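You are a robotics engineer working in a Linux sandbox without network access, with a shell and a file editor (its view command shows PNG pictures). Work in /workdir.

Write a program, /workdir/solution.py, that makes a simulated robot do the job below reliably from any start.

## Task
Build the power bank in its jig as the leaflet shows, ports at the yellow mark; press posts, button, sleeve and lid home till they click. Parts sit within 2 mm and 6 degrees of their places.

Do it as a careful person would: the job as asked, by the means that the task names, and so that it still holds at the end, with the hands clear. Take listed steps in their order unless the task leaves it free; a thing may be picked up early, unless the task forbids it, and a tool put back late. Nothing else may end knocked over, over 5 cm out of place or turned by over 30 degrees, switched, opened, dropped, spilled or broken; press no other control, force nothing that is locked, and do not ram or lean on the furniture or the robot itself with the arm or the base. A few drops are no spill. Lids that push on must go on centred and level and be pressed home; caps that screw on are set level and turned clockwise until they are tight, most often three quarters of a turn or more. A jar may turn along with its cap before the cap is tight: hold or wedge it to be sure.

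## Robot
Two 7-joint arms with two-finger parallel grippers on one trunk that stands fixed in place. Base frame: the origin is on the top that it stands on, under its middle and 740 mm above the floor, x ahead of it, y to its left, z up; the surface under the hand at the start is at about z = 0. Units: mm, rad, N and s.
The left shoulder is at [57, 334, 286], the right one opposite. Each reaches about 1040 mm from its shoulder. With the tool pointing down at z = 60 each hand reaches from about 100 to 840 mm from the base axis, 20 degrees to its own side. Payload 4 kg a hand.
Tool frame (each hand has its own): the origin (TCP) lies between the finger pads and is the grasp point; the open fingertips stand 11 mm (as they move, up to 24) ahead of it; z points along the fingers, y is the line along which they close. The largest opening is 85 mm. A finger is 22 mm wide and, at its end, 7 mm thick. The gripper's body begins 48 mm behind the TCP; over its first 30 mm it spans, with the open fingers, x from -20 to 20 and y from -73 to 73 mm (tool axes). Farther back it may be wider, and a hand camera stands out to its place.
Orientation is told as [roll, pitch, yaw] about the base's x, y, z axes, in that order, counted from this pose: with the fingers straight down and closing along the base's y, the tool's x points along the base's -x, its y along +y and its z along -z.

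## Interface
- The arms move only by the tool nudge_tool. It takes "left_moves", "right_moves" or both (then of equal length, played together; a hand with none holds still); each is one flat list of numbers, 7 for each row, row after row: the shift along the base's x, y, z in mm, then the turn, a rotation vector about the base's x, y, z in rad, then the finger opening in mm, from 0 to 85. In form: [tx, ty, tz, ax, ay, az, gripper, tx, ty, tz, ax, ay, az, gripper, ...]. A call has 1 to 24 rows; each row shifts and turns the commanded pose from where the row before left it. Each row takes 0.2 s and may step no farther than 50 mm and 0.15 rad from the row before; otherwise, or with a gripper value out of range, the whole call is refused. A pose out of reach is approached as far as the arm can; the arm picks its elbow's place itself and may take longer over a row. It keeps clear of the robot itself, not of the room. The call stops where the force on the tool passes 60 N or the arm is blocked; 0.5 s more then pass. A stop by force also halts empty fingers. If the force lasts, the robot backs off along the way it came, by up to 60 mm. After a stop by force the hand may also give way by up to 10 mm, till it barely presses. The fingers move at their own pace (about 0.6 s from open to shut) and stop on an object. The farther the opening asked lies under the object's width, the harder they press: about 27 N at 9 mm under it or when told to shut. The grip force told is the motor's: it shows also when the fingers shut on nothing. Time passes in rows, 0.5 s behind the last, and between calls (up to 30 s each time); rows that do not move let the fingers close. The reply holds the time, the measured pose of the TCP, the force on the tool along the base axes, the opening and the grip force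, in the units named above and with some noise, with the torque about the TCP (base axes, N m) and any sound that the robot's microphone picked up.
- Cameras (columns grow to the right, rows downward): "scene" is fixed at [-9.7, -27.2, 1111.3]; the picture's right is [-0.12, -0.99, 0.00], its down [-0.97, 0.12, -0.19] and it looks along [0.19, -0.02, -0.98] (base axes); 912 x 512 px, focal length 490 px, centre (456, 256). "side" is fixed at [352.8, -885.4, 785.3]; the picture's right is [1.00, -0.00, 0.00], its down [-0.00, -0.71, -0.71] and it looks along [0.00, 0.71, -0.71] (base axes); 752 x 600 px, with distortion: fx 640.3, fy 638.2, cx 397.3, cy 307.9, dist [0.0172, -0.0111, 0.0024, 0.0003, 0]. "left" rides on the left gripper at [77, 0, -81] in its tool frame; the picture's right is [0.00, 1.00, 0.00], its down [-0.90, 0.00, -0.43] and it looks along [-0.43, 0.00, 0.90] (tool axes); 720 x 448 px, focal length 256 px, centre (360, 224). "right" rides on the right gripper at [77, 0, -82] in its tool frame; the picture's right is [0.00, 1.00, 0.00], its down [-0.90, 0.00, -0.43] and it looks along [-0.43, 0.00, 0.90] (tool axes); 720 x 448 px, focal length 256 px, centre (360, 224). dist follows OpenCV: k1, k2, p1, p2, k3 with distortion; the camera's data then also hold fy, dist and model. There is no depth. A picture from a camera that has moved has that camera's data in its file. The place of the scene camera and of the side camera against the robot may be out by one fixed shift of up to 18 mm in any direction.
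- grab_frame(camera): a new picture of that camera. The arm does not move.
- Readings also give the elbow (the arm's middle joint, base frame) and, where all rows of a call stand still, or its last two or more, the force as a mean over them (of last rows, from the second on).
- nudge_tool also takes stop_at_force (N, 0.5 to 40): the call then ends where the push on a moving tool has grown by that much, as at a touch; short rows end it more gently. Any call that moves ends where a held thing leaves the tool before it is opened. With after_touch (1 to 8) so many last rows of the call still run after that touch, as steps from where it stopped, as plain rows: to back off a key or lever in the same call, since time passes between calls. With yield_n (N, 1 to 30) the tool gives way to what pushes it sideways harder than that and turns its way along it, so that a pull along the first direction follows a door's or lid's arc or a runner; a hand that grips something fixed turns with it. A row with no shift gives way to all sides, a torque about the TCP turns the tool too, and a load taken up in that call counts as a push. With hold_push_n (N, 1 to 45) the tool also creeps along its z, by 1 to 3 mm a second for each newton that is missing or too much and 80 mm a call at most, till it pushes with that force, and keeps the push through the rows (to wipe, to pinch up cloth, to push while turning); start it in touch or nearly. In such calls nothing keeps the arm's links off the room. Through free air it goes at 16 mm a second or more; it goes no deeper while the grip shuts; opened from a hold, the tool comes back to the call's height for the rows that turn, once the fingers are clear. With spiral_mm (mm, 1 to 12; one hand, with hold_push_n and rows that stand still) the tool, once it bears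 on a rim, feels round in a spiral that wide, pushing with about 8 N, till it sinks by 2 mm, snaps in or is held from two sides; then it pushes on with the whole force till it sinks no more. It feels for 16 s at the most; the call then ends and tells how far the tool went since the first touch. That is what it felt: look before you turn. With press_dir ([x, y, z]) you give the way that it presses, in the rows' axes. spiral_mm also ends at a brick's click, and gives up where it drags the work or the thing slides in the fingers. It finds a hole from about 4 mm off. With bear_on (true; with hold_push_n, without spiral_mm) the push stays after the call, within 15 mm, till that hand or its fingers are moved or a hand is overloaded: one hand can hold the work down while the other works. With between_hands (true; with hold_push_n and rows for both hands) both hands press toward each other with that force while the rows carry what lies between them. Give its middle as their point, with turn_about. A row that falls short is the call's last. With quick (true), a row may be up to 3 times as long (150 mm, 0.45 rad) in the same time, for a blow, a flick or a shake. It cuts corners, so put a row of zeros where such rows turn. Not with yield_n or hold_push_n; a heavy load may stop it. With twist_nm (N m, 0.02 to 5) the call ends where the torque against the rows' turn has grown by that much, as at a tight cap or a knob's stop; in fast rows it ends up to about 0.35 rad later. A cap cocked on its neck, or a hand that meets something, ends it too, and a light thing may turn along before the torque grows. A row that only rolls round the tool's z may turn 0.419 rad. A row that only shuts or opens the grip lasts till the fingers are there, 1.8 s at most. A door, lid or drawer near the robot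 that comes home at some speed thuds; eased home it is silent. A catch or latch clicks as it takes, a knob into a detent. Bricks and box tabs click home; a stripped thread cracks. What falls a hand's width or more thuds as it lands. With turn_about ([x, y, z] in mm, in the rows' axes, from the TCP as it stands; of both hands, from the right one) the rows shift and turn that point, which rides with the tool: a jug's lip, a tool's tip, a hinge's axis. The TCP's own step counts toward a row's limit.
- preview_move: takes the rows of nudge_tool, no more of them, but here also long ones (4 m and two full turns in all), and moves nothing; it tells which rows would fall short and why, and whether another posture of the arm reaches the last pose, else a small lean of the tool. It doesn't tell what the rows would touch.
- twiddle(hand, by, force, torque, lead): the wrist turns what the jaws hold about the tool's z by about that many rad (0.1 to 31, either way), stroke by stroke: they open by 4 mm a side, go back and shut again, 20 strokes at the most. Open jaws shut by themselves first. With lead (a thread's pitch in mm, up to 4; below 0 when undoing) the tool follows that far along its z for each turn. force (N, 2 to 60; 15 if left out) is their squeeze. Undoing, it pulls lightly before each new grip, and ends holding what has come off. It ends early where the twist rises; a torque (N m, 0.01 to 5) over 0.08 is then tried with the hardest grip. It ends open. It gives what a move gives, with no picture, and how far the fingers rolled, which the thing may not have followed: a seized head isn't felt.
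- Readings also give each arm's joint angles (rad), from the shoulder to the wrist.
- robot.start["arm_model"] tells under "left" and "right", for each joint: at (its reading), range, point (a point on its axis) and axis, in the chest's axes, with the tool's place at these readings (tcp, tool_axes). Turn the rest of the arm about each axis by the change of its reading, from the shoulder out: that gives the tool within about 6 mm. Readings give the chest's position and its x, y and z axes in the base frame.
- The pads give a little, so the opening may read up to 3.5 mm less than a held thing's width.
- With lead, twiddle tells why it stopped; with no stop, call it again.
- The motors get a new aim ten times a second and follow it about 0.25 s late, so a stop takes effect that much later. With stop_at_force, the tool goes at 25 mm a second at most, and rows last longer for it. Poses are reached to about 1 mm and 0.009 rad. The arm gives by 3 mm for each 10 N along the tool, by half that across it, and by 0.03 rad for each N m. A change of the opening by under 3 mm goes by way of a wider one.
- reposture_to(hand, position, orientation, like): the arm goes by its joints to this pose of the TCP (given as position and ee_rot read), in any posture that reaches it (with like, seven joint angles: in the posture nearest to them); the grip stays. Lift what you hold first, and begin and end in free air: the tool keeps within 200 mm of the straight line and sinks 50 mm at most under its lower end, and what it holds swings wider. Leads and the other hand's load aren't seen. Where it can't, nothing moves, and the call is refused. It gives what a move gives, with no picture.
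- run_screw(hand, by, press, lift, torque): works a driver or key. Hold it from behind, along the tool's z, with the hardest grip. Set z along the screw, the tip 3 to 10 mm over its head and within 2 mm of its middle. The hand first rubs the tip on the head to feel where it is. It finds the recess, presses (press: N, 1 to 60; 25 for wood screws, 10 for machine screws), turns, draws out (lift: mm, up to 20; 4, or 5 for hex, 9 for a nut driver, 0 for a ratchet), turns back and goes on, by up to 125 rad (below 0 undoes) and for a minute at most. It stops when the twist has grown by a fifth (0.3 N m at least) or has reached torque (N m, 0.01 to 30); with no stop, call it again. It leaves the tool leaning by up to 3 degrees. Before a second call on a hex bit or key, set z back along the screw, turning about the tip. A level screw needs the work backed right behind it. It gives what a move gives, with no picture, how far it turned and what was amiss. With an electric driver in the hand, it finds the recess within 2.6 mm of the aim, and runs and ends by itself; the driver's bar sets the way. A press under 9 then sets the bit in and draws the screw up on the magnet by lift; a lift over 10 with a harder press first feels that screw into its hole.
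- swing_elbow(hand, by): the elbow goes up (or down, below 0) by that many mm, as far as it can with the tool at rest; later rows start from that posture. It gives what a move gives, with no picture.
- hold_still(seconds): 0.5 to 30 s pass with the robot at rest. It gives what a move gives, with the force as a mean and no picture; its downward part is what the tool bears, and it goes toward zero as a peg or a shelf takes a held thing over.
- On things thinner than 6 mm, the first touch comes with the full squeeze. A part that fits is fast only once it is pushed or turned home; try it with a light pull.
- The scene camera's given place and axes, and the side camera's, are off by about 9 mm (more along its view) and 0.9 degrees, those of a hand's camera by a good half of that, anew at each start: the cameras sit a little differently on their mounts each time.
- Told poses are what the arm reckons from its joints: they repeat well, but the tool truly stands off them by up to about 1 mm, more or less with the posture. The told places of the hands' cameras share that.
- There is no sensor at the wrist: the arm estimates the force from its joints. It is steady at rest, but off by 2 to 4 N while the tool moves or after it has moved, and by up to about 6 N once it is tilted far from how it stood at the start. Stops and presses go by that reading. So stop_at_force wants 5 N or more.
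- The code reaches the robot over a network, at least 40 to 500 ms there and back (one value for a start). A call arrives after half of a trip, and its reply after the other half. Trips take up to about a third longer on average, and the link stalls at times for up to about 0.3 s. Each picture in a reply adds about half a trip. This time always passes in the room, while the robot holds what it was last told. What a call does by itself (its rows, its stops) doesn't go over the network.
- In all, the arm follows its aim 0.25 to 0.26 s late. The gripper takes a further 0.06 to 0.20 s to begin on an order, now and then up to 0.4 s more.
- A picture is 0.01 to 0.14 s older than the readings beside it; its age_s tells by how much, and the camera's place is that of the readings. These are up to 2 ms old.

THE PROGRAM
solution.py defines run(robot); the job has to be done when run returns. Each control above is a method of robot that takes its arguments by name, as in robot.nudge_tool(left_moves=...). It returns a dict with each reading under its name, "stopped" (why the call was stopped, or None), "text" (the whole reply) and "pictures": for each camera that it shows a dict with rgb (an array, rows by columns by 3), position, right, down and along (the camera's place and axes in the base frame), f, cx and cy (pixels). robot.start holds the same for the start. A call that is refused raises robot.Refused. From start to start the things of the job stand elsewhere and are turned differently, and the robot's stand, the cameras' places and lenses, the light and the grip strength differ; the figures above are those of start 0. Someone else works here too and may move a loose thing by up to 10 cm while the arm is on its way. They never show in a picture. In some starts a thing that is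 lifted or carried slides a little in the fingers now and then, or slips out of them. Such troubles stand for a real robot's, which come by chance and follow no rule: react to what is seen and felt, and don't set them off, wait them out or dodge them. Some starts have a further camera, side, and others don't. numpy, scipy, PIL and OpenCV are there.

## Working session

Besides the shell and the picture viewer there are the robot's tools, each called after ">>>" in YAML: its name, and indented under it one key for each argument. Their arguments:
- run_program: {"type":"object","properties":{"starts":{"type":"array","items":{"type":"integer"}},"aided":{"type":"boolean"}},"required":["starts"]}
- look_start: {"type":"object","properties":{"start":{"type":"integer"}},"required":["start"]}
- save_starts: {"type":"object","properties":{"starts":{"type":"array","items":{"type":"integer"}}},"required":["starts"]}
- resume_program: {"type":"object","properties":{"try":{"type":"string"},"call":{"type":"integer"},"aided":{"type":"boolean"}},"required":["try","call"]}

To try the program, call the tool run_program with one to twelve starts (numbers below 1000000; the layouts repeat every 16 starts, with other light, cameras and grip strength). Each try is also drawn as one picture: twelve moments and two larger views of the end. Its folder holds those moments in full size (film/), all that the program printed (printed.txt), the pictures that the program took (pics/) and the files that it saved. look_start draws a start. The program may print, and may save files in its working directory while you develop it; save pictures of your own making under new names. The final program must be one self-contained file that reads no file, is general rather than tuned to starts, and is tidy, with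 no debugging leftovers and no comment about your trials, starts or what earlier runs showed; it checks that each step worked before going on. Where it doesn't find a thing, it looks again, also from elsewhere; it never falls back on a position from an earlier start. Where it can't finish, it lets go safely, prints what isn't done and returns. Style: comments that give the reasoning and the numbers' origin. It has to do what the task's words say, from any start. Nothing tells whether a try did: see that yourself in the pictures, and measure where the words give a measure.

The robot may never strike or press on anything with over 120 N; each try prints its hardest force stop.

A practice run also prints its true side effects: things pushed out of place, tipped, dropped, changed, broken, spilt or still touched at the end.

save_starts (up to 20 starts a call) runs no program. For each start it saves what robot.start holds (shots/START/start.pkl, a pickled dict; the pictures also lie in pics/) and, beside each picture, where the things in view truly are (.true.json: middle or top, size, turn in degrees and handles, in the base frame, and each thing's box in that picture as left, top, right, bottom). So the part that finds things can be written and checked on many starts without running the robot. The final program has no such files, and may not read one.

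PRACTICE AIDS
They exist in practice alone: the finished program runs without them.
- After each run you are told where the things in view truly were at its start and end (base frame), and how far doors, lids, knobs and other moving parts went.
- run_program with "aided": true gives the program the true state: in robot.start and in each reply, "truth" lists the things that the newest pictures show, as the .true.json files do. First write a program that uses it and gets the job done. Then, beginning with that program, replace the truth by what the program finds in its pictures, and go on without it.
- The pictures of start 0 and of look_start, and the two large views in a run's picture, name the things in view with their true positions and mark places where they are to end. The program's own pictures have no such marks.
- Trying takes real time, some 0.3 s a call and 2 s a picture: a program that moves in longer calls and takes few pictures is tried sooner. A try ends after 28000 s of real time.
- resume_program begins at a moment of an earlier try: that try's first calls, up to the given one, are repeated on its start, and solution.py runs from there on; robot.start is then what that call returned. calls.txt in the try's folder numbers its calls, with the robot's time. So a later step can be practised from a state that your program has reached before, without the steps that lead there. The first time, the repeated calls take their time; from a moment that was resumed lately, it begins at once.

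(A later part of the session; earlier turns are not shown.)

```bash
cd /workdir && cat src/46_things.py src/47_bench.py
```

```text
# ---------------------------------------------------------------------------
# The loose parts
# ---------------------------------------------------------------------------

ROUND = ("post", "cell", "button")
ONE_WAY = ("jig", "board", "lid")  # their two ends differ
ALIKE_ENDS = ("post", "sleeve")  # they look the same upside down, but do not click so


def nearest_views(views, point, count):
    """The closest views of a point, all of one hand: the arms disagree by up to 2 mm."""
    showing = sorted((view for view in views if view.shows(point[None])[0]), key=lambda view: length(view.eye - point))
    return [view for view in showing if view.lens is showing[0].lens][:count]


def resting(kind, up):
    """How a part rests when its direction `up` is uppermost.

    Returns a frame in the part, at the middle of the face that it lies on with
    x along that face, and the part's size along the axes of that frame.
    """
    faces = [Z, -Z, unit(up * (1, 1, 0))] if kind in ROUND else [Z, -Z, Y, -Y, X, -X]
    top = max(faces, key=up.dot)
    along = X if top[2] or not (kind in ROUND or top[0]) else Z
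    axes = np.column_stack([along, np.cross(top, along), top])
    size = length(axes.T * np.ptp(SHAPES[kind].solids.bounds(), axis=0))
    return pose(SHAPES[kind].middle - top * size[2] / 2, axes), size


class Thing:
    def __init__(self, kind, frame):
        self.kind, self.shape, self.frame = kind, SHAPES[kind], frame
        self.share = 0.0  # of its outline, that the last pictures bore out
        self.top_seen = False  # whether a hand has looked straight at its top or underside
        self.toppled = abs(frame[2, 2]) < 0.7  # whether it was found on its side

    @property
    def solids(self):
        return self.shape.solids.at(self.frame)

    @property
    def middle(self):
        return apply(self.frame, self.shape.middle)

    @property
    def up(self):
        """Which way is up, in the part's own axes."""
        return self.frame[2, :3]

    def refit(self, views, off, hiders=Boxes()):
        """Fit the pose to the views, from a guess that is about `off` mm wrong."""
        if self.kind not in ROUND:
            turns = (0.03, 0.015, 0.015)
        elif abs(self.up[2]) > 0.9995:
            turns = (0.003, 0.003, 1e-4)  # what stands on so small an end stands straight
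        else:
            turns = np.array([1, 1, 1e-3]) * 0.7 / self.shape.middle[2]
        self.frame, self.share = fit(self.shape, self.frame, views, off * np.r_[1, 1, 1, turns], hiders)
        return self

    def bed(self, ground, views, hiders):
        """Take a bar's tilt from the ground that it lies on, unless the pictures speak against it.

        From above, its roll shows only to about 5 degrees. At rest, its middle
        is as low as the ground under its underside lets it be.
        """
        if self.kind in ROUND:
            return
        rest, size = resting(self.kind, self.up)
        top = self.frame @ rest @ shift(z=size[2])  # it is the top that the pictures place well
        sole = shift(*top[:2, 3]) @ turn(Z * yaw_of(top))
        grid = np.array(list(itertools.product(np.linspace(-0.5, 0.5, 81), np.linspace(-0.5, 0.5, 25), [0]))) * size
        rise_x, rise_y, height = linprog(Z, -grid - Z, -ground.heights(apply(sole, grid)),
                                         bounds=[(-0.7, 0.7), (-0.7, 0.7), (0, None)]).x
        bedded = sole @ shift(z=height) @ turn_about(Z * size[2], np.arcsin([rise_y, -rise_x, 0])) @ inverse(rest)
        frame, share = fit(self.shape, bedded, views, (1.5, 1.5, 0.7, 0.004, 0.004, 0.01), hiders, pivot=bedded @ rest)
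        if share > self.share - 0.06:
            self.frame, self.share = frame, share

    def reconsider(self, views, hiders):
        """Try what looks much the same from afar: a bar moved on by some holes, the stubby button on another face.

        Returns whether the pose had been taken wrongly.
        """
        rivals, lead = [self.frame @ shift(x) for x in (-44, -22, 22, 44) if self.kind not in ROUND], 0.12
        if self.kind == "button":  # its underside differs only by a small hole
            tips, lead = (0 * X, PI * X, *spokes(1.6) * PI / 2), 0.06
            rivals = [pose(self.middle) @ turn(tip) @ pose(-self.shape.middle) for tip in tips]
        best = max((Thing(self.kind, frame).refit(views, 2, hiders) for frame in rivals),
                   key=lambda thing: thing.share, default=self)
        if wrong := best.share > self.share + lead:
            self.frame, self.share = best.frame, best.share
        return wrong

    def turned_over(self, axis=X):
        """The same thing after half a turn about the middle of its main body."""
        solids = self.shape.solids
        return Thing(self.kind, self.frame @ turn_about(solids.middles[solids.halves.prod(axis=1).argmax()], axis * PI))

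    def merit(self, axis, views, hiders):
        """What speaks for this pose against the one turned over. Top up has the benefit of the doubt."""
        telltales = self.shape.at(self.frame).unlike(self.shape.at(self.turned_over(axis).frame))
        if self.kind in ROUND:  # from farther off, the rings on their ends run together
            views = [view for view in views if length(view.eye - self.middle) < 190]
        return evidence(telltales, views, hiders, chance=0.3 - 0.1 * self.up[2]) + 5 * self.up[2]

    def choose_side(self, views, hiders):
        """Turned over or end for end, only details differ. Returns whether it had been taken wrongly."""
        if self.kind in (*ALIKE_ENDS, "button") or self.top_seen:
            return False
        before = self.frame
        for axis in (Z, X, Y, Z) if self.kind in ONE_WAY else (X,):
            other = self.turned_over(axis).refit(views, 1.5, hiders)
            if other.merit(axis, views, hiders) > self.merit(axis, views, hiders) + 12:
                self.frame, self.share = other.frame, other.share
        return self.frame is not before


def candidates(table, views, kind, attitude, count, supports, hiders=Boxes()):
    """Places where a thing may lie with this roll and pitch, each fitted to the nearest views."""
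    shape, (roll, pitch), found = SHAPES[kind], attitude, []
    rest = turn(Y * pitch) @ turn(X * roll) @ pose(-shape.middle)
    rest = shift(z=-shape.solids.at(rest).bounds()[0, 2]) @ rest
    leaning = pitch or roll % (PI / 2)
    round_trip = 2 * PI if leaning or kind in ONE_WAY else 0.01 if kind in ROUND and roll != PI / 2 else PI
    for frame in table.guesses(shape, rest, np.arange(0, round_trip, 0.07), supports, count):
        thing = Thing(kind, frame)
        near = nearest_views(views, thing.middle, 5)
        if leaning and near:
            thing.refit(near, 7, hiders)
        if len(near) > 1 and thing.refit(near, 4, hiders).share > 0.15:
            found.append(thing.refit(near, 2, hiders))
            if kind == "board" and thing.share > 0.3:  # its plate fits all four ways round
                found += [thing.turned_over(axis).refit(near, 2, hiders) for axis in (X, Y, Z)]
    return found


# ---------------------------------------------------------------------------
# What is where
# ---------------------------------------------------------------------------

TABLE_AREA = np.array([(-60, -680), (740, 580)])  # as far as the hands reach on the table
# Shares of an outline: a true fit has 0.5 to 0.9, less if partly hidden; patterned cloth can give 0.4.
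SURE, FAIR, LIKELY = 0.52, 0.44, 0.28
# The trunk's foot, bracket and mast, and the feet of the two arms.
OWN_BODY = (box(52, 52, (0, 100)) + box((-110, 78), 32, (90, 190)) + box((-160, -70), 30, (0, 1100))
            + box((12, 108), (282, 378), (0, 240)) + box((12, 108), (-378, -282), (0, 240)))
# In the jig's frame: the mat with its six rests; and the leaflet, taken a little
# steeper than it is to leave some room, with the wall behind it.
MAT = box(380, (-125, 145), (-JIG_TOP, MAT_TOP - JIG_TOP)) + union(
    box(3.5, 16, (0, 7)).at(shift(x + end, y, MAT_TOP - JIG_TOP))
    for x, y in ((-222, -23), (222, -23), (222, -89)) for end in (-52, 52))
BACKDROP = (box(215, (0, 60), (0, 325)).at(shift(0, 164.5, -JIG_TOP) @ turn(-X * 0.51))
            + box(900, (390, 500), (0, 1200)))
RACK_PLACES = [shift(x, 10, MAT_TOP - JIG_TOP) @ turn(Z * PI / 2) for x in (-352, 352)]
LEVEL = np.array([1, 1, 0.01, 1e-4, 1e-4, 0.01])  # the freedom of a level thing of known height
# Rolls and pitches to search with: upright, on the side and upside down; and leaning on something.
LEVEL_ATTITUDES = [(0, 0), (PI / 2, 0), (PI, 0)]
LEANING_ATTITUDES = [(0, 0.2), (0, 0.5), (0.8, 0), (1.25, 0), (PI / 2, 0.3), (2, 0), (2.4, 0), (PI, 0.2), (PI, 0.5)]


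class Bench:
    def __init__(self):
        self.jig, self.racks = None, []
        self.loose = []  # things that lie about
        self.clutter = Boxes()  # other things, as far as they are known
        self.empty_places = []  # where a find did not stand a closer look
        self.snags = []  # poses at which a hand failed to get hold of the present part
        self.kept_free = Boxes()  # room that is being cleared for a hand
        self.first_views, self.first_places = [], []  # the table as it was before anything was touched
        self.built = Shape()  # in the frame of the stack
        self.stack = np.eye(4)

    def standing(self, but=None):
        """Everything whose pose is known, as shapes in the base frame."""
        things = [thing for thing in [self.jig] + self.racks + self.loose if thing not in (None, but)]
        return [(thing.shape, thing.frame) for thing in things] + [(self.built, self.stack)]

    def hiders(self, but=None):
        return union(shape.hiders.at(frame) for shape, frame in self.standing(but))

    def ground(self):
        return box(2000, 2000, (-100, 0)) + (MAT.at(self.jig.frame) if self.jig else Boxes())

    def supports(self):
        return self.ground() + union(thing.solids for thing in [self.jig] + self.racks)

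    def obstacles(self, but=None):
        things = union(shape.solids.at(frame) for shape, frame in self.standing(but))
        return things + OWN_BODY.grown(6) + (BACKDROP.at(self.jig.frame) if self.jig else Boxes())

    def snag_cost(self, tool):
        """What keeps a hand from trying again just what has failed."""
        return sum(6 * abs(tool[:3, 1] @ snag[:3, 1]) / (1 + length((tool - snag)[:3, 3]) / 20) for snag in self.snags)

    def find_jig(self, table, views):
        """Find the jig and the racks, trim each camera on them, and note the clutter."""
        found = [jig for jig in candidates(table, views, "jig", (0, 0), 3, (MAT_TOP,)) if jig.share > LIKELY]
        if not found:
            return
        best = max(found, key=lambda jig: jig.share).frame
        ways = [shift(*best[:2, 3], JIG_TOP) @ turn(Z * (yaw_of(best) + half)) for half in (0, PI)]
        near = nearest_views(views, best[:3, 3], 8)
        self.jig = Thing("jig", max(ways, key=lambda frame: evidence(JIG.at(frame), near)))
        self.racks = [Thing("rack", self.jig.frame @ place) for place in RACK_PLACES]
        for lens in dict.fromkeys(view.lens for view in views):
            own = [view for view in views if view.lens is lens]
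            for thing in [self.jig] + self.racks:
                thing.frame, _ = fit(thing.shape, thing.frame, nearest_views(own, thing.middle, 8), 3 * LEVEL)
            calibrate_by_shapes(own, [self.jig] + self.racks)
            self.find_clutter(own)
        self.stack = self.jig.frame

    def in_racks(self, views, kind):
        """Rods that may stand in the racks' holes; from above they are too small to search for."""
        places = {"post": (75,), "cell": (-75, -25, 25)}.get(kind, ())
        things = [Thing(kind, rack.frame @ shift(x)) for rack in self.racks for x in places]
        return [thing.refit(nearest_views(views, thing.middle, 5), 2, self.hiders()) for thing in things]

    def on_stack(self, views, step):
        """The step's part, if it has been left in or over its place; else None."""
        # A post can lean by 0.12 rad in its hole, and a bar hang on the posts by as much.
        tilts = 0.12 * (spokes(1.1) if step.kind in ROUND else np.outer((-1, -0.5, 0.5, 1), Y))
        things = [Thing(step.kind, self.stack @ shift(step.x, 0, height) @ turn(tilt))
                  for height in np.arange(step.seat, step.entry + 5, 5) for tilt in (0 * Z, *tilts)]
        best = max((thing.refit(nearest_views(views, thing.middle, 5), 2, self.hiders()) for thing in things),
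                   key=lambda thing: thing.share)
        return best if best.share > SURE else None

    def find_clutter(self, views):
        """Mark whatever else stands out from the table, by the features on it."""
        points = feature_points(views)
        points = points[(points[:, 2] > 14) & (points[:, 2] < 125) & (self.obstacles().gaps(points).min(axis=0) > 6)]
        self.clutter += union(box(8, 8, 8).at(pose(point)) for point in np.unique((points / 5).round() * 5, axis=0))

    def clear_clutter(self, thing):
        """A part's own features are no clutter; nor are lone ones, which are mismatches."""
        clutter = self.clutter[thing.solids.gaps(self.clutter.middles).min(axis=0) > 12]
        apart = length((clutter.middles[:, None] - clutter.middles)[..., :2])
        self.clutter = clutter[((apart > 15) & (apart < 60)).sum(axis=1) > 3]

    def has_room(self, thing, in_the_open):
        """Whether a find is neither inside something known nor a picture on the leaflet."""
        taken = union(other.solids for other in self.loose)
        if in_the_open:
            taken = self.hiders() + self.ground()[:2].grown(-3) + OWN_BODY + BACKDROP.at(self.jig.frame @ shift(z=25))
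        solids = thing.solids  # a bar's ends do not count, as a post may run through them
        return Boxes(solids.frames, np.minimum(solids.halves, 62)).clearance(taken) > -3

    def is_mirage(self, thing):
        """Whether a find shows about as well in the first pictures, when that part was known to be elsewhere."""
        if any(kind == thing.kind and length(place - thing.middle) < 40 for kind, place in self.first_places):
            return False
        views = nearest_views(self.first_views, thing.middle, 5)
        return Thing(thing.kind, thing.frame).refit(views, 1, self.hiders()).share > thing.share - 0.12

    def add(self, thing, views):
        """Take a find into the loose things. What has toppled off the mat lies with its top away from it."""
        self.clear_clutter(thing)
        hiders, inside = self.hiders() + self.clutter, apply(inverse(self.jig.frame), thing.middle)
        outward = self.jig.frame[:3, :2] @ (inside - np.clip(inside, *MAT.bounds()))[:2]
        if thing.frame[:3, 2] @ (Z + 0.5 * unit(outward)) < 0:
            thing.frame = thing.turned_over().frame
            thing.refit(views, 1.5, hiders)
        thing.reconsider(views, hiders)
        thing.choose_side(views, hiders)
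        thing.bed(self.supports(), views, hiders)
        self.loose.append(thing)

    def find_parts(self, table, views, wanted, effort):
        """Add the wanted parts to the loose things, the surest first. Returns what is still missing.

        With an effort of 1 or 2, they may also lean or lie on the stack, and weaker finds are accepted.
        """
        wanted = Counter(wanted)
        found = [(thing, False) for kind in wanted for thing in self.in_racks(views, kind)]
        tops = set(JIG_TOP + self.built.solids.heights(np.outer((-55, 55), X)))
        rounds = [(attitude, (0, MAT_TOP)) for attitude in LEVEL_ATTITUDES]
        if effort:
            rounds += [(attitude, (top,)) for top in tops | {JIG_TOP} for attitude in LEVEL_ATTITUDES]
            rounds += [(attitude, (top,)) for top in sorted(tops | {MAT_TOP + 4}) for attitude in LEANING_ATTITUDES]
        for number, (attitude, supports) in enumerate(rounds, 1):
            needed = SURE if number < len(rounds) else FAIR if effort < 2 else LIKELY
            for kind, count in wanted.items():
                found += [(thing, True) for thing in candidates(table, views, kind, attitude, count + 4 + 4 * effort, supports,
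                                                                self.hiders() + self.clutter if effort else Boxes())]
            for thing, in_the_open in sorted(found, key=lambda entry: -entry[0].share):
                tried = any(length(thing.middle - place) < 12 for place in self.empty_places)
                if (thing.share > (SURE if tried else needed) and wanted[thing.kind]
                        and self.has_room(thing, in_the_open) and not self.is_mirage(thing)):
                    self.add(thing, nearest_views(views, thing.middle, 5))
                    wanted -= Counter([thing.kind])
        return wanted
```

```bash
cd /workdir && cat src/50_arm.py src/55_grasps.py
```

```text
# ---------------------------------------------------------------------------
# One arm
# ---------------------------------------------------------------------------

# From robot.start["arm_model"], with some room left at the joints' limits and
# at the straight elbow and wrist.
SHOULDER, UPPER_ARM, FOREARM, HAND = np.array([60, 330, 285.7]), 420.8, 314.3, 309.5
LOWEST_JOINTS = np.array([-2.3, -0.3, -3.0, 0.35, -2.85, 0.05, -2.85])
HIGHEST_JOINTS = np.array([2.3, 1.9, 3.0, 2.51, 2.85, 1.95, 2.85])
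# The hand camera with its bracket, the plug opposite, the wrist and its collar.
WRIST_BOXES = (box((30, 97), 20, (-115, -72)) + box((-60, -30), 17, (-137, -85))
               + box(46, 46, (-HAND - 46, -140)) + box((30, 86), 50, (-215, -155)))
SHUT = 0.4  # mm; empty jaws read 0, and the thinnest hold is 1.4


class Mishap(Exception):
    """A step did not go as it should; the caller looks again and tries anew."""


def hand_pose(place, yaw, pitch=0.0):
    """The hand pointing down. Its camera looks straight down at a pitch of 0.445."""
    return pose(place) @ turn(Z * yaw) @ turn(Y * (PI + pitch))


@lru_cache
def hand_boxes(opening):
    return gripper_boxes(opening) + WRIST_BOXES


def strain(joints):
    """A cost for postures near a joint's limit, where the arm follows less well."""
    room = np.minimum(joints - LOWEST_JOINTS, HIGHEST_JOINTS - joints)
    return 5 * np.maximum((0.2, 0.1, 0, 0.3, 0.3, 0.35, 0.3) - room, 0).sum() + 0.1 * abs(joints[6]) + 0.5 * joints[1]


def gap(moving, fixed):
    """The clearance between two sets of boxes, of which only the near ones count."""
    return moving.clearance(fixed.near(moving.middles, length(moving.halves).max() + 20))


def step_between(start, goal):
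    """The shift and the turn, about the base's axes, from one pose to another."""
    return np.r_[goal[:3, 3] - start[:3, 3], turn_of(goal @ inverse(start))]


def stepped(start, step):
    return pose(step[:3]) @ turn_about(start[:3, 3], step[3:]) @ start


class Arm:
    def __init__(self, robot, readings, name):
        self.robot, self.readings, self.name = robot, readings, name
        self.side = 1 if name == "left" else -1
        self.shoulder = SHOULDER * (1, self.side, 1)
        self.signs = np.array([-self.side, 1, self.side, 1, self.side, 1, self.side])
        self.parked = hand_pose((270, 600 * self.side, 250), PI)
        self.lens = Lens()
        self.aim, self.opening = self.tool, 85.0  # what the arm was last told
        self.held, self.held_width, self.setbacks = None, 0.0, 0
        # The held thing's pose in the tool frame: as measured, and as expected from how it was taken.
        self.grip = self.expected_grip = np.eye(4)
        self.grip_views = []

    def read(self, what):
        return np.array(self.readings[f"{self.name}_{what}"], float)

    @property
    def tool(self):
        axes = Rotation.from_euler("xyz", self.read("ee_rot")).as_matrix()
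        return pose(self.read("position"), axes) @ turn(Y * PI)

    @property
    def width(self):
        return float(self.read("grip_width"))

    def take(self, thing, grip):
        self.held, self.held_width, self.setbacks = thing, self.width, 0
        self.expect(grip)

    def expect(self, grip):
        self.grip, self.expected_grip, self.grip_views = grip, grip, []

    def has_lost(self):
        return self.held is not None and self.width < max(self.held_width - 4, SHUT)

    def let_go(self):
        self.held = None
        self.set_opening(self.held_width + 8)

    def joints_for(self, tool):
        """The joint angles with the elbow up, or None where the pose is out of reach."""
        wrist = apply(tool, -HAND * Z) - self.shoulder
        cosine = (wrist @ wrist - UPPER_ARM ** 2 - FOREARM ** 2) / (2 * UPPER_ARM * FOREARM)
        elbow, heading = np.arccos(np.clip(cosine, -1, 1)), np.arctan2(wrist[1], wrist[0])
        lean = np.arccos(unit(wrist)[2]) - np.arctan2(FOREARM * np.sin(elbow), UPPER_ARM + FOREARM * np.cos(elbow))
        rest = turn(-Y * (lean + elbow)) @ turn(-Z * heading) @ tool
        joints = np.array([heading, lean, 0, elbow, np.arctan2(rest[1, 2], rest[0, 2]), tilt_of(rest),
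                           np.arctan2(-rest[2, 1], rest[2, 0])]) * self.signs
        return joints if ((joints > LOWEST_JOINTS) & (joints < HIGHEST_JOINTS)).all() else None

    def posture(self, joints):
        """The tool's pose and the boxes of the two long links at these angles."""
        q = joints * self.signs
        upper = pose(self.shoulder) @ turn(Z * q[0]) @ turn(Y * q[1]) @ turn(Z * q[2])
        fore = upper @ shift(z=UPPER_ARM) @ turn(Y * q[3])
        wrist = fore @ shift(z=FOREARM) @ turn(Z * q[4]) @ turn(Y * q[5])
        links = box(48, 70, (0, UPPER_ARM + 48)).at(upper) + box(44, 50, (0, FOREARM)).at(fore)
        return wrist @ turn(Z * (q[6] + PI)) @ shift(z=HAND), links

    def limb(self, tool, opening):
        """The whole arm's boxes with the hand at this pose, which must be in reach."""
        return self.posture(self.joints_for(tool))[1] + hand_boxes(opening).at(tool)

    def reaches(self, *tools):
        return all(self.joints_for(tool) is not None for tool in tools)

    def load_boxes(self):
        """The hand and what it holds, in the tool frame."""
        return hand_boxes(round(self.width)) + (self.held.shape.solids.at(self.grip) if self.held else Boxes())

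    def boxes(self):
        return self.posture(self.read("joint angles"))[1] + self.load_boxes().at(self.tool)

    def listen(self, reply):
        """A catch snaps as it takes, and pops if it springs open again."""
        heard = str(reply.get("heard"))
        self.readings["snaps"] += heard.count("snap") + heard.count("click")
        self.readings["pops"] += heard.count("pop")
        return reply

    def look(self):
        picture = self.listen(self.robot.grab_frame(camera=self.name))["pictures"][self.name]
        view = View(picture, self.tool, self.width, self.lens)
        if self.held:
            view.hiders = self.held.shape.solids.at(self.tool @ self.grip).grown(1)
        return view

    def nudge(self, steps, **options):
        """Play the steps as rows. Returns whether all of them were played."""
        rows = [float(v) for step in steps for v in (*step, self.opening)]
        self.readings.update(self.listen(self.robot.nudge_tool(**{f"{self.name}_moves": rows}, **options)))
        for step in steps:
            self.aim = stepped(self.aim, step)
        if self.readings["stopped"]:
            self.aim = self.tool
        return not self.readings["stopped"]

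    def slide(self, goal, pace=30.0, **options):
        """Go straight to a pose, by `pace` mm a row. Returns whether nothing stopped it."""
        step = step_between(self.aim, goal)
        count = int(max(length(step[:3]) / pace, length(step[3:]) / 0.12)) + 1
        return all(self.nudge([step / count] * min(24, count - done), **options) for done in range(0, count, 24))

    def move(self, goal, pace=30.0):
        for _ in range(2):
            if not self.slide(goal, pace):
                break
            if length(self.tool[:3, 3] - goal[:3, 3]) < 4:
                return
            self.aim = self.tool
        raise Mishap(f"the {self.name} hand did not get there ({self.readings['stopped']})")

    def feel(self, goal, force=7.0, pace=5.0):
        """Go on until something is touched. Returns the way that was left, in mm."""
        self.slide(goal, pace, stop_at_force=force)
        return length(self.tool[:3, 3] - goal[:3, 3])

    def settle(self, goal, points, within):
        """Bring these points (tool frame) to within so many mm of their goals, sideways.

        Every move of some size ends up to half a mm and 5 mrad off, by chance,
        while tiny moves go in jerks of 1 mm. So the hand draws back a little
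        and comes again until it stands well.
        """
        self.move(goal, 15)
        for attempt in range(12):
            if length((apply(self.tool, points) - apply(goal, points))[:, :2]).max() < within + 0.02 * attempt:
                break
            away = np.array([1.5, 1.5, 0, 0.015, 0.015, 0.015]) * (-1) ** attempt + (0, 0, 3, 0, 0, 0)
            self.nudge([away, 0.25 * step_between(self.tool, goal) - away, np.zeros(6)])

    def set_opening(self, opening):
        self.opening = float(np.clip(opening, 0, 85))
        self.nudge([np.zeros(6)])

    def sweep(self, goal):
        """Go the way that evenly turning joints would, but by rows."""
        start, end = self.read("joint angles"), self.joints_for(goal)
        for joints in np.linspace(start, end, 2 + int(np.abs(end - start).max() / 0.25))[1:]:
            if not self.slide(self.posture(joints)[0]):
                return
        self.move(goal)

    def reposture(self, goal):
        angles = Rotation.from_matrix((goal @ turn(Y * PI))[:3, :3]).as_euler("xyz")
        try:
            self.readings.update(self.listen(self.robot.reposture_to(
                hand=self.name, position=goal[:3, 3].tolist(), orientation=angles.tolist(),
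                like=self.joints_for(goal).tolist())))
        except self.robot.Refused:
            self.sweep(goal)
        self.aim = self.tool if self.readings["stopped"] else goal
        if self.readings["stopped"]:
            raise Mishap(f"the {self.name} arm was stopped ({self.readings['stopped']})")


# ---------------------------------------------------------------------------
# Ways to hold a part
# ---------------------------------------------------------------------------

# `tool` and `way_in` (from where the fingers stand clear) are in the part's frame.
Grasp = namedtuple("Grasp", "tool way_in width cost")

# What the fingers close on, for a part that is the right way up: its length and
# width, how high over the underside their tips may stay (best first), and its place.
# The board is too thin to pinch off the table; it is taken by one socket, or over all three.
Handle = namedtuple("Handle", "span width lows place", defaults=[np.eye(4)])
HANDLES = {"foot": [Handle(112, 29.7, [0.5])], "post": [Handle(8, 8, [60])],
           "minus rail": [Handle(112, 24, [-3, -0.5])], "plus rail": [Handle(112, 24, [-3, -0.5])],
           "deep spacer": [Handle(112, 24, [2, 10])], "cell": [Handle(18, 18, [37, 47])],
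           "shallow spacer": [Handle(112, 24, [1, 6])], "button": [Handle(10, 10.5, [1.5, 4])],
           "board": [Handle(14, 6.8, [3.5], shift(-28)), Handle(7, 57.8, [4.5, 6.5], shift(-30.4) @ turn(Z * PI / 2))],
           "sleeve": [Handle(112, 29.8, [60])], "lid": [Handle(112, 30, [4])]}
LEANS = (0, 0.25, -0.25, 0.5, -0.5, PI / 4, -PI / 4)


def pinch(x, low, depth, lean, width):
    """The hand with its lowest corner at height `low`, and the lowest `depth` mm of its pads around x."""
    tool = turn(Y * (PI + lean)) @ shift(z=-fingertip(width))
    pad = apply(tool, [(across, 0, fingertip(width) - back) for across in range(-11, 12, 2) for back in range(0, 30, 2)])
    bottom = pad[:, 2].min()
    return shift(x - pad[pad[:, 2] <= bottom + depth, 0].mean(), 0, low - bottom) @ tool


def wall_pinches(rest, size):
    """A sleeve on its flat side is too wide for the jaws, so they pinch one of its narrow walls.

    The hand leans out from an open end, and the upper corner of one finger
    reaches in as far as the sleeve's upper lip allows.
    """
    for end, wall, lean, flip in itertools.product((-PI / 2, PI / 2), (-82, 82), (0.5, 0.65, 0.8), (0, PI)):
        frame = rest @ turn(Z * end)
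        low = 1.5 + 11 * np.sin(lean)  # of the fingertip's middle
        x = size[1] / 2 + 11 / np.cos(lean) - (size[2] - 4.5 - low) * np.tan(lean)
        tool = hand_pose((x, wall, low), 0, lean) @ shift(z=-fingertip(2)) @ turn(Z * flip)
        yield Grasp(frame @ tool, frame[:3, :3] @ tool[:3, 2] * 42, 2.1, 4 * (0.8 - lean))


def grasps(kind, up=Z):
    """The ways to take a part whose direction `up` is uppermost."""
    rest, size = resting(kind, up)
    handles, standing = HANDLES[kind], kind in ROUND and rest[2, 2]
    if rest[2, 2] <= 0:
        lows = [max(0.5, size[2] - 20), max(size[2] / 2 - 1.5, size[2] - 10)]
        handles = [Handle(*size[:2], lows)]
        if size[0] < 75 and not standing:  # rolled against something, it can still be taken by its two ends
            handles.append(Handle(32, size[0], [lows[1] / 2, size[2] / 2], turn(Z * PI / 2)))
        if kind == "board" and rest[1, 2]:  # it rests on one edge and its sockets; the other edge stands free
            handles = [Handle(112, 1.4, [16.5], shift(y=apply(inverse(rest), 0.7 * Z)[1]))]
    if handles[0].width > 80:
        return list(wall_pinches(rest, size))
    yaws, found = np.arange(24) * PI / 12 if standing else (0, PI), []
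    for rank, (span, width, lows, place) in enumerate(handles):
        reach = max(span / 2 - 11, 0)
        offsets = np.linspace(-reach, reach, 2 * int(np.ceil(reach / 15)) + 1)
        spots = list(itertools.product(offsets, lows))
        if span > 100:  # of a bar that lies beside the stack, only a very end may be free
            spots += itertools.product((3 - size[0] / 2, size[0] / 2 - 3), lows)
        elif span > 60:  # and so of a rod that has rolled under something
            spots += [(-span / 2, lows[0]), (span / 2, lows[0])]
        for (offset, low), lean in itertools.product(spots, LEANS):
            tool = pinch(offset, low, size[2] - low, lean, width)
            cost = 3 * rank + abs(offset) / 20 + 4 * abs(lean) + 1.5 * lows.index(low)
            found += [Grasp(rest @ place @ turn(Z * yaw) @ tool, rest[:3, 2] * (low - size[2] - 14), width, cost)
                      for yaw in yaws]
    return found
```

```bash
cd /workdir && cat src/60_plan.py
```

```text
# ---------------------------------------------------------------------------
# Planning: nothing moves here
# ---------------------------------------------------------------------------

CRUISE = 135  # nothing on the bench is taller than the finished bank, 125 mm
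DETOURS = ((0, 0, 40), (0, 0, 110), (-70, 0, 70), (70, 0, 70), (-150, 0, 20), (-130, 0, 160), (0, 0, 220))

Pick = namedtuple("Pick", "cost arm thing grasp opening")
Push = namedtuple("Push", "arm start way")
Meeting = namedtuple("Meeting", "cost giver_tool grasp")


def raised(tool, load):
    """The pose straight above at which the hand and its load pass over everything."""
    return shift(z=max(0, CRUISE - load.at(tool).bounds()[0, 2])) @ tool


def way_in(frame, grasp):
    """The hand's pose where it stands clear of a part, and where it closes on it."""
    return frame @ pose(-grasp.way_in) @ grasp.tool, frame @ grasp.tool


def cheapest(options, price):
    """The option with the least price. Each comes with a lower bound, which saves pricing most."""
    best = None
    for bound, option in sorted(options, key=lambda entry: entry[0]):
        if best and best[0] <= bound:
            break
        priced = price(bound, *option)
        if priced and (not best or priced[0] < best[0]):
            best = priced
    return best


class Planner:
    def __init__(self, bench, arms):
        self.bench, self.arms = bench, arms

    def other(self, arm):
        return self.arms[arm is self.arms[0]]

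    def without(self, things):
        """A planner for the bench as it would be with these things gone."""
        bench = copy.copy(self.bench)
        bench.loose = [thing for thing in bench.loose if thing not in things]
        return Planner(bench, self.arms)

    def can_work(self, arm, tool):
        """Whether the arm reaches this pose and the air above it, with its forearm clear of the robot."""
        idle = self.other(arm)
        if not arm.reaches(tool, shift(z=CRUISE) @ tool):
            return False
        forearm = arm.posture(arm.joints_for(tool))[1][1:]
        return forearm.bounds()[0, 0] > 130 or forearm.clearance(OWN_BODY + idle.limb(idle.parked, 85)[:1]) > 10

    def route(self, arm, goal):
        """Poses to pass, the goal last, such that turning the joints evenly hits nothing; or None."""
        load = arm.load_boxes()
        fixed = self.bench.obstacles(but=arm.held) + self.bench.ground() + self.other(arm).boxes()

        def room(joints):
            tool, links = arm.posture(joints)
            return min(gap(load.at(tool), fixed), gap(links[1:], fixed))

        def passable(start, end):
            shares = np.linspace(0, 1, 5 + int(np.abs(end - start).max() / 0.12))[:, None]
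            path = start + shares * (end - start)
            places = np.array([arm.posture(joints)[0][:3, 3] for joints in path])
            # reposture_to refuses a way that sinks by 50 mm or strays by 200.
            return (places[:, 2].min() > places[[0, -1], 2].min() - 35
                    and length(places - places[0] - shares * (places[-1] - places[0])).max() < 170
                    and all(room(joints) > margin for joints in path[1:-1]))

        def vias():
            for detour, share in itertools.product(DETOURS, (0.5, 0, 1, 0.25, 0.75)):
                via = pose(detour) @ arm.posture(here + share * (there - here))[0]
                if (joints := arm.joints_for(via)) is not None and room(joints) > margin + 5:
                    yield via, joints

        if arm.reaches(goal):
            here, there = arm.read("joint angles"), arm.joints_for(goal)
            margin = min(12, room(here) - 3, room(there) - 3)
            if room(there) > 0 and passable(here, there):
                return [goal]
            ways, unreached = [([], here)], dict(enumerate(vias() if room(there) > 0 else ()))
            for stops, start in ways:  # breadth first: the list grows on the way
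                for number, (via, joints) in list(unreached.items()):
                    if passable(start, joints):
                        if passable(joints, there):
                            return stops + [via, goal]
                        ways.append((stops + [via], unreached.pop(number)[1]))
        return None

    def placing(self, arm, step, grip, width):
        """The best turn for a held part in the stack, with its cost; None if this grip will not do."""
        turns = 1 if step.kind in ONE_WAY else 24 if step.kind in ROUND else 2
        fixed, options = self.bench.obstacles(but=arm.held), []
        # Held at a very end, a bar's far hole is out of sight.
        if grip[2, 2] > -0.65 or abs(apply(inverse(grip), Z * fingertip(width))[0]) > 68:
            return None
        for number in range(turns):
            place = shift(step.x, 0, step.seat) @ turn(Z * 2 * PI * number / turns)
            tool = self.bench.stack @ place @ inverse(grip)
            if step.kind in ROUND:  # with the jaws square to the bank, or turned by steps from there
                place = place @ turn(-Z * (yaw_of(inverse(grip) @ turn(Z * PI / 2)) % (2 * PI / turns)))
                tool = self.bench.stack @ place @ inverse(grip)
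            if arm.reaches(tool, shift(z=CRUISE - JIG_TOP - step.seat) @ tool):
                askew = abs(tool[:3, 1] @ self.bench.stack[:3, 0])
                options.append((strain(arm.joints_for(tool)) + askew, (place, tool)))

        def price(cost, place, tool):
            room = min(gap(hand_boxes(round(width) + 8).at(shift(z=z) @ tool), fixed) for z in (0, 30, 60))
            return (cost + max(0, 3 - room) / 2, place) if room > 0.5 else None

        return cheapest(options, price)

    def meeting(self, giver, step, grip, width):
        """Where one hand shows a part, so that the other can take it the right way up."""
        taker, fixed = self.other(giver), self.bench.obstacles() + box(2000, 2000, (-100, CRUISE))
        giving = hand_boxes(round(width) + 12)

        def postures(grasp):
            clear, closed = way_in(grip, grasp)
            across = unit(closed[:3, 2] - Z) * giver.side  # from the one wrist to the other
            centred = turn(swing(across, Y)) @ pose(-closed[:3, 3] / 2)
            for roll, yaw, tip, x, y, z in itertools.product(np.arange(12) * PI / 6, (0, -0.5, 0.5), (0, -0.4, 0.4),
                                                             (250, 330), (-140, 0, 140), (240,)):
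                tool = pose((x, y, z)) @ turn(Z * yaw) @ turn(X * tip) @ turn(Y * roll) @ centred
                if (giver.reaches(tool, tool @ shift(z=-90))
                        and taker.reaches(tool @ closed, tool @ clear @ shift(z=-70))):
                    over_stack = max(0, 1 - length((x, y) - self.bench.stack[:2, 3]) / 200)
                    yield (strain(giver.joints_for(tool)) + strain(taker.joints_for(tool @ closed)) + over_stack,
                           (tool, closed, grasp))

        def price_posture(cost, tool, closed, grasp):
            hands = giving.at(tool) + hand_boxes(round(grasp.width) + 14).at(tool @ closed)
            if gap(hands, fixed) > 10 and giver.limb(tool, width).clearance(taker.limb(tool @ closed, grasp.width)) > 4:
                return Meeting(cost, tool, grasp)
            return None

        def price_grasp(cost, grasp):
            placing = self.placing(taker, step, inverse(grasp.tool), grasp.width)
            found = placing and cheapest(postures(grasp), price_posture)
            return found and found._replace(cost=cost)

        options = []
        for grasp in grasps(step.kind):
            room = min(hand_boxes(round(grasp.width) + 14).at(tool).clearance(giving) for tool in way_in(grip, grasp))
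            if room > 6:
                options.append((grasp.cost + max(0, 20 - room) / 4, (grasp,)))
        return cheapest(sorted(options, key=lambda entry: entry[0])[:6], price_grasp)

    def picks(self, things):
        """Every grasp of these things that an arm can reach and has room for, with its cost."""
        ground = self.bench.ground()
        for thing, arm in itertools.product(things, self.arms):
            idle = self.other(arm)
            fixed = (self.bench.obstacles(but=thing) + idle.limb(idle.parked, 85).grown(40)).near(thing.middle, 450)
            clutter = self.bench.clutter.near(thing.solids.corners(), 100)
            across = max(0, -arm.side * thing.middle[1]) / 200  # on its own side an arm has more room
            for grasp in grasps(thing.kind, thing.up):
                clear, closed = way_in(thing.frame, grasp)
                if not self.can_work(arm, closed):
                    continue
                cost, options = grasp.cost + strain(arm.joints_for(closed)) + across + self.bench.snag_cost(closed), []
                cost += 6 * clutter.grown(6).hide((clear @ NOMINAL_MOUNT)[:3, 3], thing.solids[0].corners()).mean()
                for spare in (14, 9, 5):  # mm by which the jaws open beyond the part's width
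                    hand = hand_boxes(round(grasp.width) + spare)
                    room = gap(hand.at(closed) + hand.at(clear) + hand.at(shift(z=45) @ clear), fixed)
                    if room > 0.7 and gap(hand.at(closed), ground) > -1.8:
                        # The clutter is known only in spots, so it costs but does not forbid.
                        crowding = max(0, 25 - (hand.at(closed) + hand.at(clear)).clearance(clutter)) / 2
                        options.append(Pick(cost + crowding + 6 / min(room, 6) + 6 / spare,
                                            arm, thing, grasp, grasp.width + spare))
                        if room > 5 and not crowding:
                            break
                if options:
                    yield min(options, key=lambda pick: pick.cost)

    def pick(self, step, things):
        """The best grasp, if any: to place the part, else to hand it over, else to turn it toward upright."""
        picks, known = sorted(self.picks(things), key=lambda pick: pick.cost), {}

        def price(cost, pick):
            # Turning a round part about its axis changes nothing for placing it.
            key = (pick.arm, pick.grasp.tool[2 if step.kind in ROUND else slice(3)].round(2).tobytes())
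            if key not in known:
                known[key] = self.placing(pick.arm, step, inverse(pick.grasp.tool), pick.grasp.width)
            return known[key] and pick._replace(cost=cost + known[key][0])

        def price_handover(cost, pick):
            meeting = self.meeting(pick.arm, step, inverse(pick.grasp.tool), pick.grasp.width)
            return meeting and pick._replace(cost=cost + meeting.cost)

        direct = [(pick.cost, (pick,)) for pick in picks if pick.thing.up[2] > 0.6]
        return (cheapest(direct, price) or cheapest([(pick.cost, (pick,)) for pick in picks[:40]], price_handover)
                or min(picks, key=lambda pick: pick.cost + 20 * pick.grasp.tool[2, 2], default=None))

    def pushes(self, thing):
        """The pushes that bring a hemmed-in part to where it can be taken, the shortest first."""
        (rest, size), supports = resting(thing.kind, thing.up), self.bench.supports()
        sole, part, hand = thing.frame @ rest, thing.shape.hiders.at(thing.frame), hand_boxes(0)
        fixed = (self.bench.obstacles() + self.bench.ground()).near(thing.middle, 600)
        tightest = min(gap(part, fixed), 0) - 1.5
        # Whatever it may lie against is square to the jig.
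        square = PI / 4 - (yaw_of(sole) - yaw_of(self.bench.jig.frame) + PI / 4) % (PI / 2)
        veers = dict.fromkeys((square * (abs(square) < 0.25), 0.3, -0.3, square))

        def passes(boxes, way, margin=0.0):
            return all(gap(boxes.at(pose(place)), fixed) > margin for place in np.linspace(0, way, int(length(way) / 15)))

        def starts(side, veer):
            """The shut fingers behind the middle of one side; off its middle they would slide past it."""
            face, (span, width) = sole @ turn(Z * side * PI / 2), np.roll(size[:2], side)
            spot = apply(face, (-span / 2, 0, size[2] / 2))
            frame = shift(*spot[:2]) @ turn(Z * (yaw_of(face) + veer))
            for lean, yaw, offset, low in itertools.product((*LEANS, 0.12, -0.12), np.arange(4) * PI / 2,
                                                            np.linspace(-1, 1, 13), (1.5 - size[2] / 2, -1, 1)):
                tool = turn(X * lean) @ hand_pose(Z * fingertip(0), yaw)
                tool = frame @ shift(0, offset * (width / 4 + 8), spot[2] + low - hand.at(tool).bounds()[0, 2]) @ tool
                start, off_middle = pose(-18 * frame[:3, 0]) @ tool, (hand.at(tool).gaps(spot).min() + 1) / width
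                if off_middle < 0.3 and passes(hand.at(start), Z * CRUISE):
                    cost = (abs(lean) + 12 * off_middle + self.bench.snag_cost(start)
                            + max(0, 4 - gap(hand.at(shift(z=2.5) @ start), fixed)))
                    yield from ((cost + strain(arm.joints_for(start)), arm, start)
                                for arm in self.arms if self.can_work(arm, start))

        options = {}
        for distance, side, veer in itertools.product((50, 100, 170, 280, 380), (0, 2, 1, 3), veers):
            way = distance * turn(Z * (yaw_of(sole) + side * PI / 2 + veer))[:3, 0]
            if not passes(part, way, tightest):
                continue
            if (side, veer) not in options:
                options[side, veer] = sorted(starts(side, veer), key=lambda option: option[0])
            free = (Push(arm, start, way) for _, arm, start in options[side, veer]
                    if self.can_work(arm, pose(way) @ start) and passes(hand.at(start), way))
            lying = pose(sole[:3, 3] + way - 25 * unit(way)) @ turn(Z * yaw_of(sole))  # level, even if it leans now
            lying[2, 3] = supports.heights(box(*size / 2).grown(-3).at(lying).corners()).max()
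            if (push := next(free, None)) and any(self.picks([Thing(thing.kind, lying @ inverse(rest))])):
                yield push

    def clearing(self, thing):
        """The way to take or push a part that the fewest others block: a grasp of one of them, and the room needed."""
        alone, rooms = self.without(self.bench.loose), []
        for pick in sorted(alone.picks([thing]), key=lambda pick: pick.cost):
            rooms.append(union(hand_boxes(round(pick.opening)).at(tool) for tool in way_in(thing.frame, pick.grasp)))
        for push in alone.pushes(thing):
            moving = hand_boxes(0).at(push.start) + thing.solids.grown(12)
            rooms.append(union(moving.at(pose(place)) for place in np.linspace(0, push.way, 12)))
        options = [([other for other in self.bench.loose if other is not thing and gap(other.solids, room) < 2], room)
                   for room in rooms]
        for blockers, room in sorted(options, key=lambda option: len(option[0]) or np.inf)[:20]:
            if pick := min(self.picks(blockers), key=lambda pick: pick.cost, default=None):
                return pick, room
        return None, Boxes()

    def drawing_out(self, arm):
        """Poses that draw a part lengthwise from under clutter, which it would else lift along.

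        To pass over what lies in the way it is tipped about its covered end, which stays as low as it can.
        """
        corners = arm.held.shape.solids.at(arm.aim @ arm.grip).corners().reshape(-1, 3)
        close, load = self.bench.clutter.near(corners, 40).middles, arm.load_boxes()
        fixed = self.bench.obstacles() + self.bench.ground().grown(-4)
        along = unit(np.cross(arm.aim[:3, 1], Z))
        along *= np.sign(((arm.aim[:3, 3] - close) @ along).sum())
        covered_end = corners[np.argmin(corners @ (along + Z))]
        for lift, distance, angle in itertools.product((2, 8, 14, 25) if len(close) else (), (65, 45), (0.1, 0.25, 0.4)):
            tipping = shift(z=lift) @ turn_about(covered_end, np.cross(along, Z) * angle)
            way = [tipping @ pose(along * done) @ arm.aim for done in np.linspace(0, distance, 6)]
            if arm.reaches(*way, raised(way[-1], load)) and all(gap(load.at(tool), fixed) > 2 for tool in way):
                return [way[0], way[-1]]
        return []

    def setting_down(self, arm):
        """The hand's pose to put its part on free, level ground, as near to upright as it can; and the drop."""
        thing, ground, hand, options = arm.held, self.bench.ground(), hand_boxes(round(arm.width) + 14), []
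        fixed, back = self.bench.obstacles() + self.bench.clutter + self.bench.kept_free, -arm.grip[2, :3]
        # The button is too small to hand over, so it is righted by way of its side.
        for rank, up in enumerate([Z] + [back * (1, 1, 0) + 1e-3 * X] * (thing.kind == "button") + [back]):
            rest, size = resting(thing.kind, up)
            tool = inverse(arm.grip @ rest)
            drop = max(0, -hand.at(tool).bounds()[0, 2])  # where the fingers touch down before the part
            for x, y, yaw in itertools.product(range(170, 560, 35), range(-380, 381, 40), np.arange(8) * PI / 4):
                sole = shift(x, y, ground.heights((x, y, 0))[0]) @ turn(Z * yaw)
                goal = shift(z=drop) @ sole @ tool
                if tool[2, 2] < -0.6 and drop < 12 and arm.reaches(goal):
                    cost = 8 * rank + strain(arm.joints_for(goal)) + np.hypot(x - 330, y - 180 * arm.side) / 200
                    options.append((cost, box(*size[:2] / 2, (0, size[2])).at(sole), goal, drop))
        for _, part, goal, drop in sorted(options, key=lambda option: option[0]):
            level = np.ptp(ground.heights(part.grown(8).corners())) == 0 and gap(part + hand.at(goal), ground) > -0.5
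            if (level and gap(part, fixed) > 25 and gap(hand.at(goal) + hand.at(shift(z=60) @ goal), fixed) > 8
                    and self.can_work(arm, goal) and self.route(arm, raised(goal, arm.load_boxes()))):
                return goal, drop
        raise Mishap(f"there is no room to put the {thing.kind} down")
```

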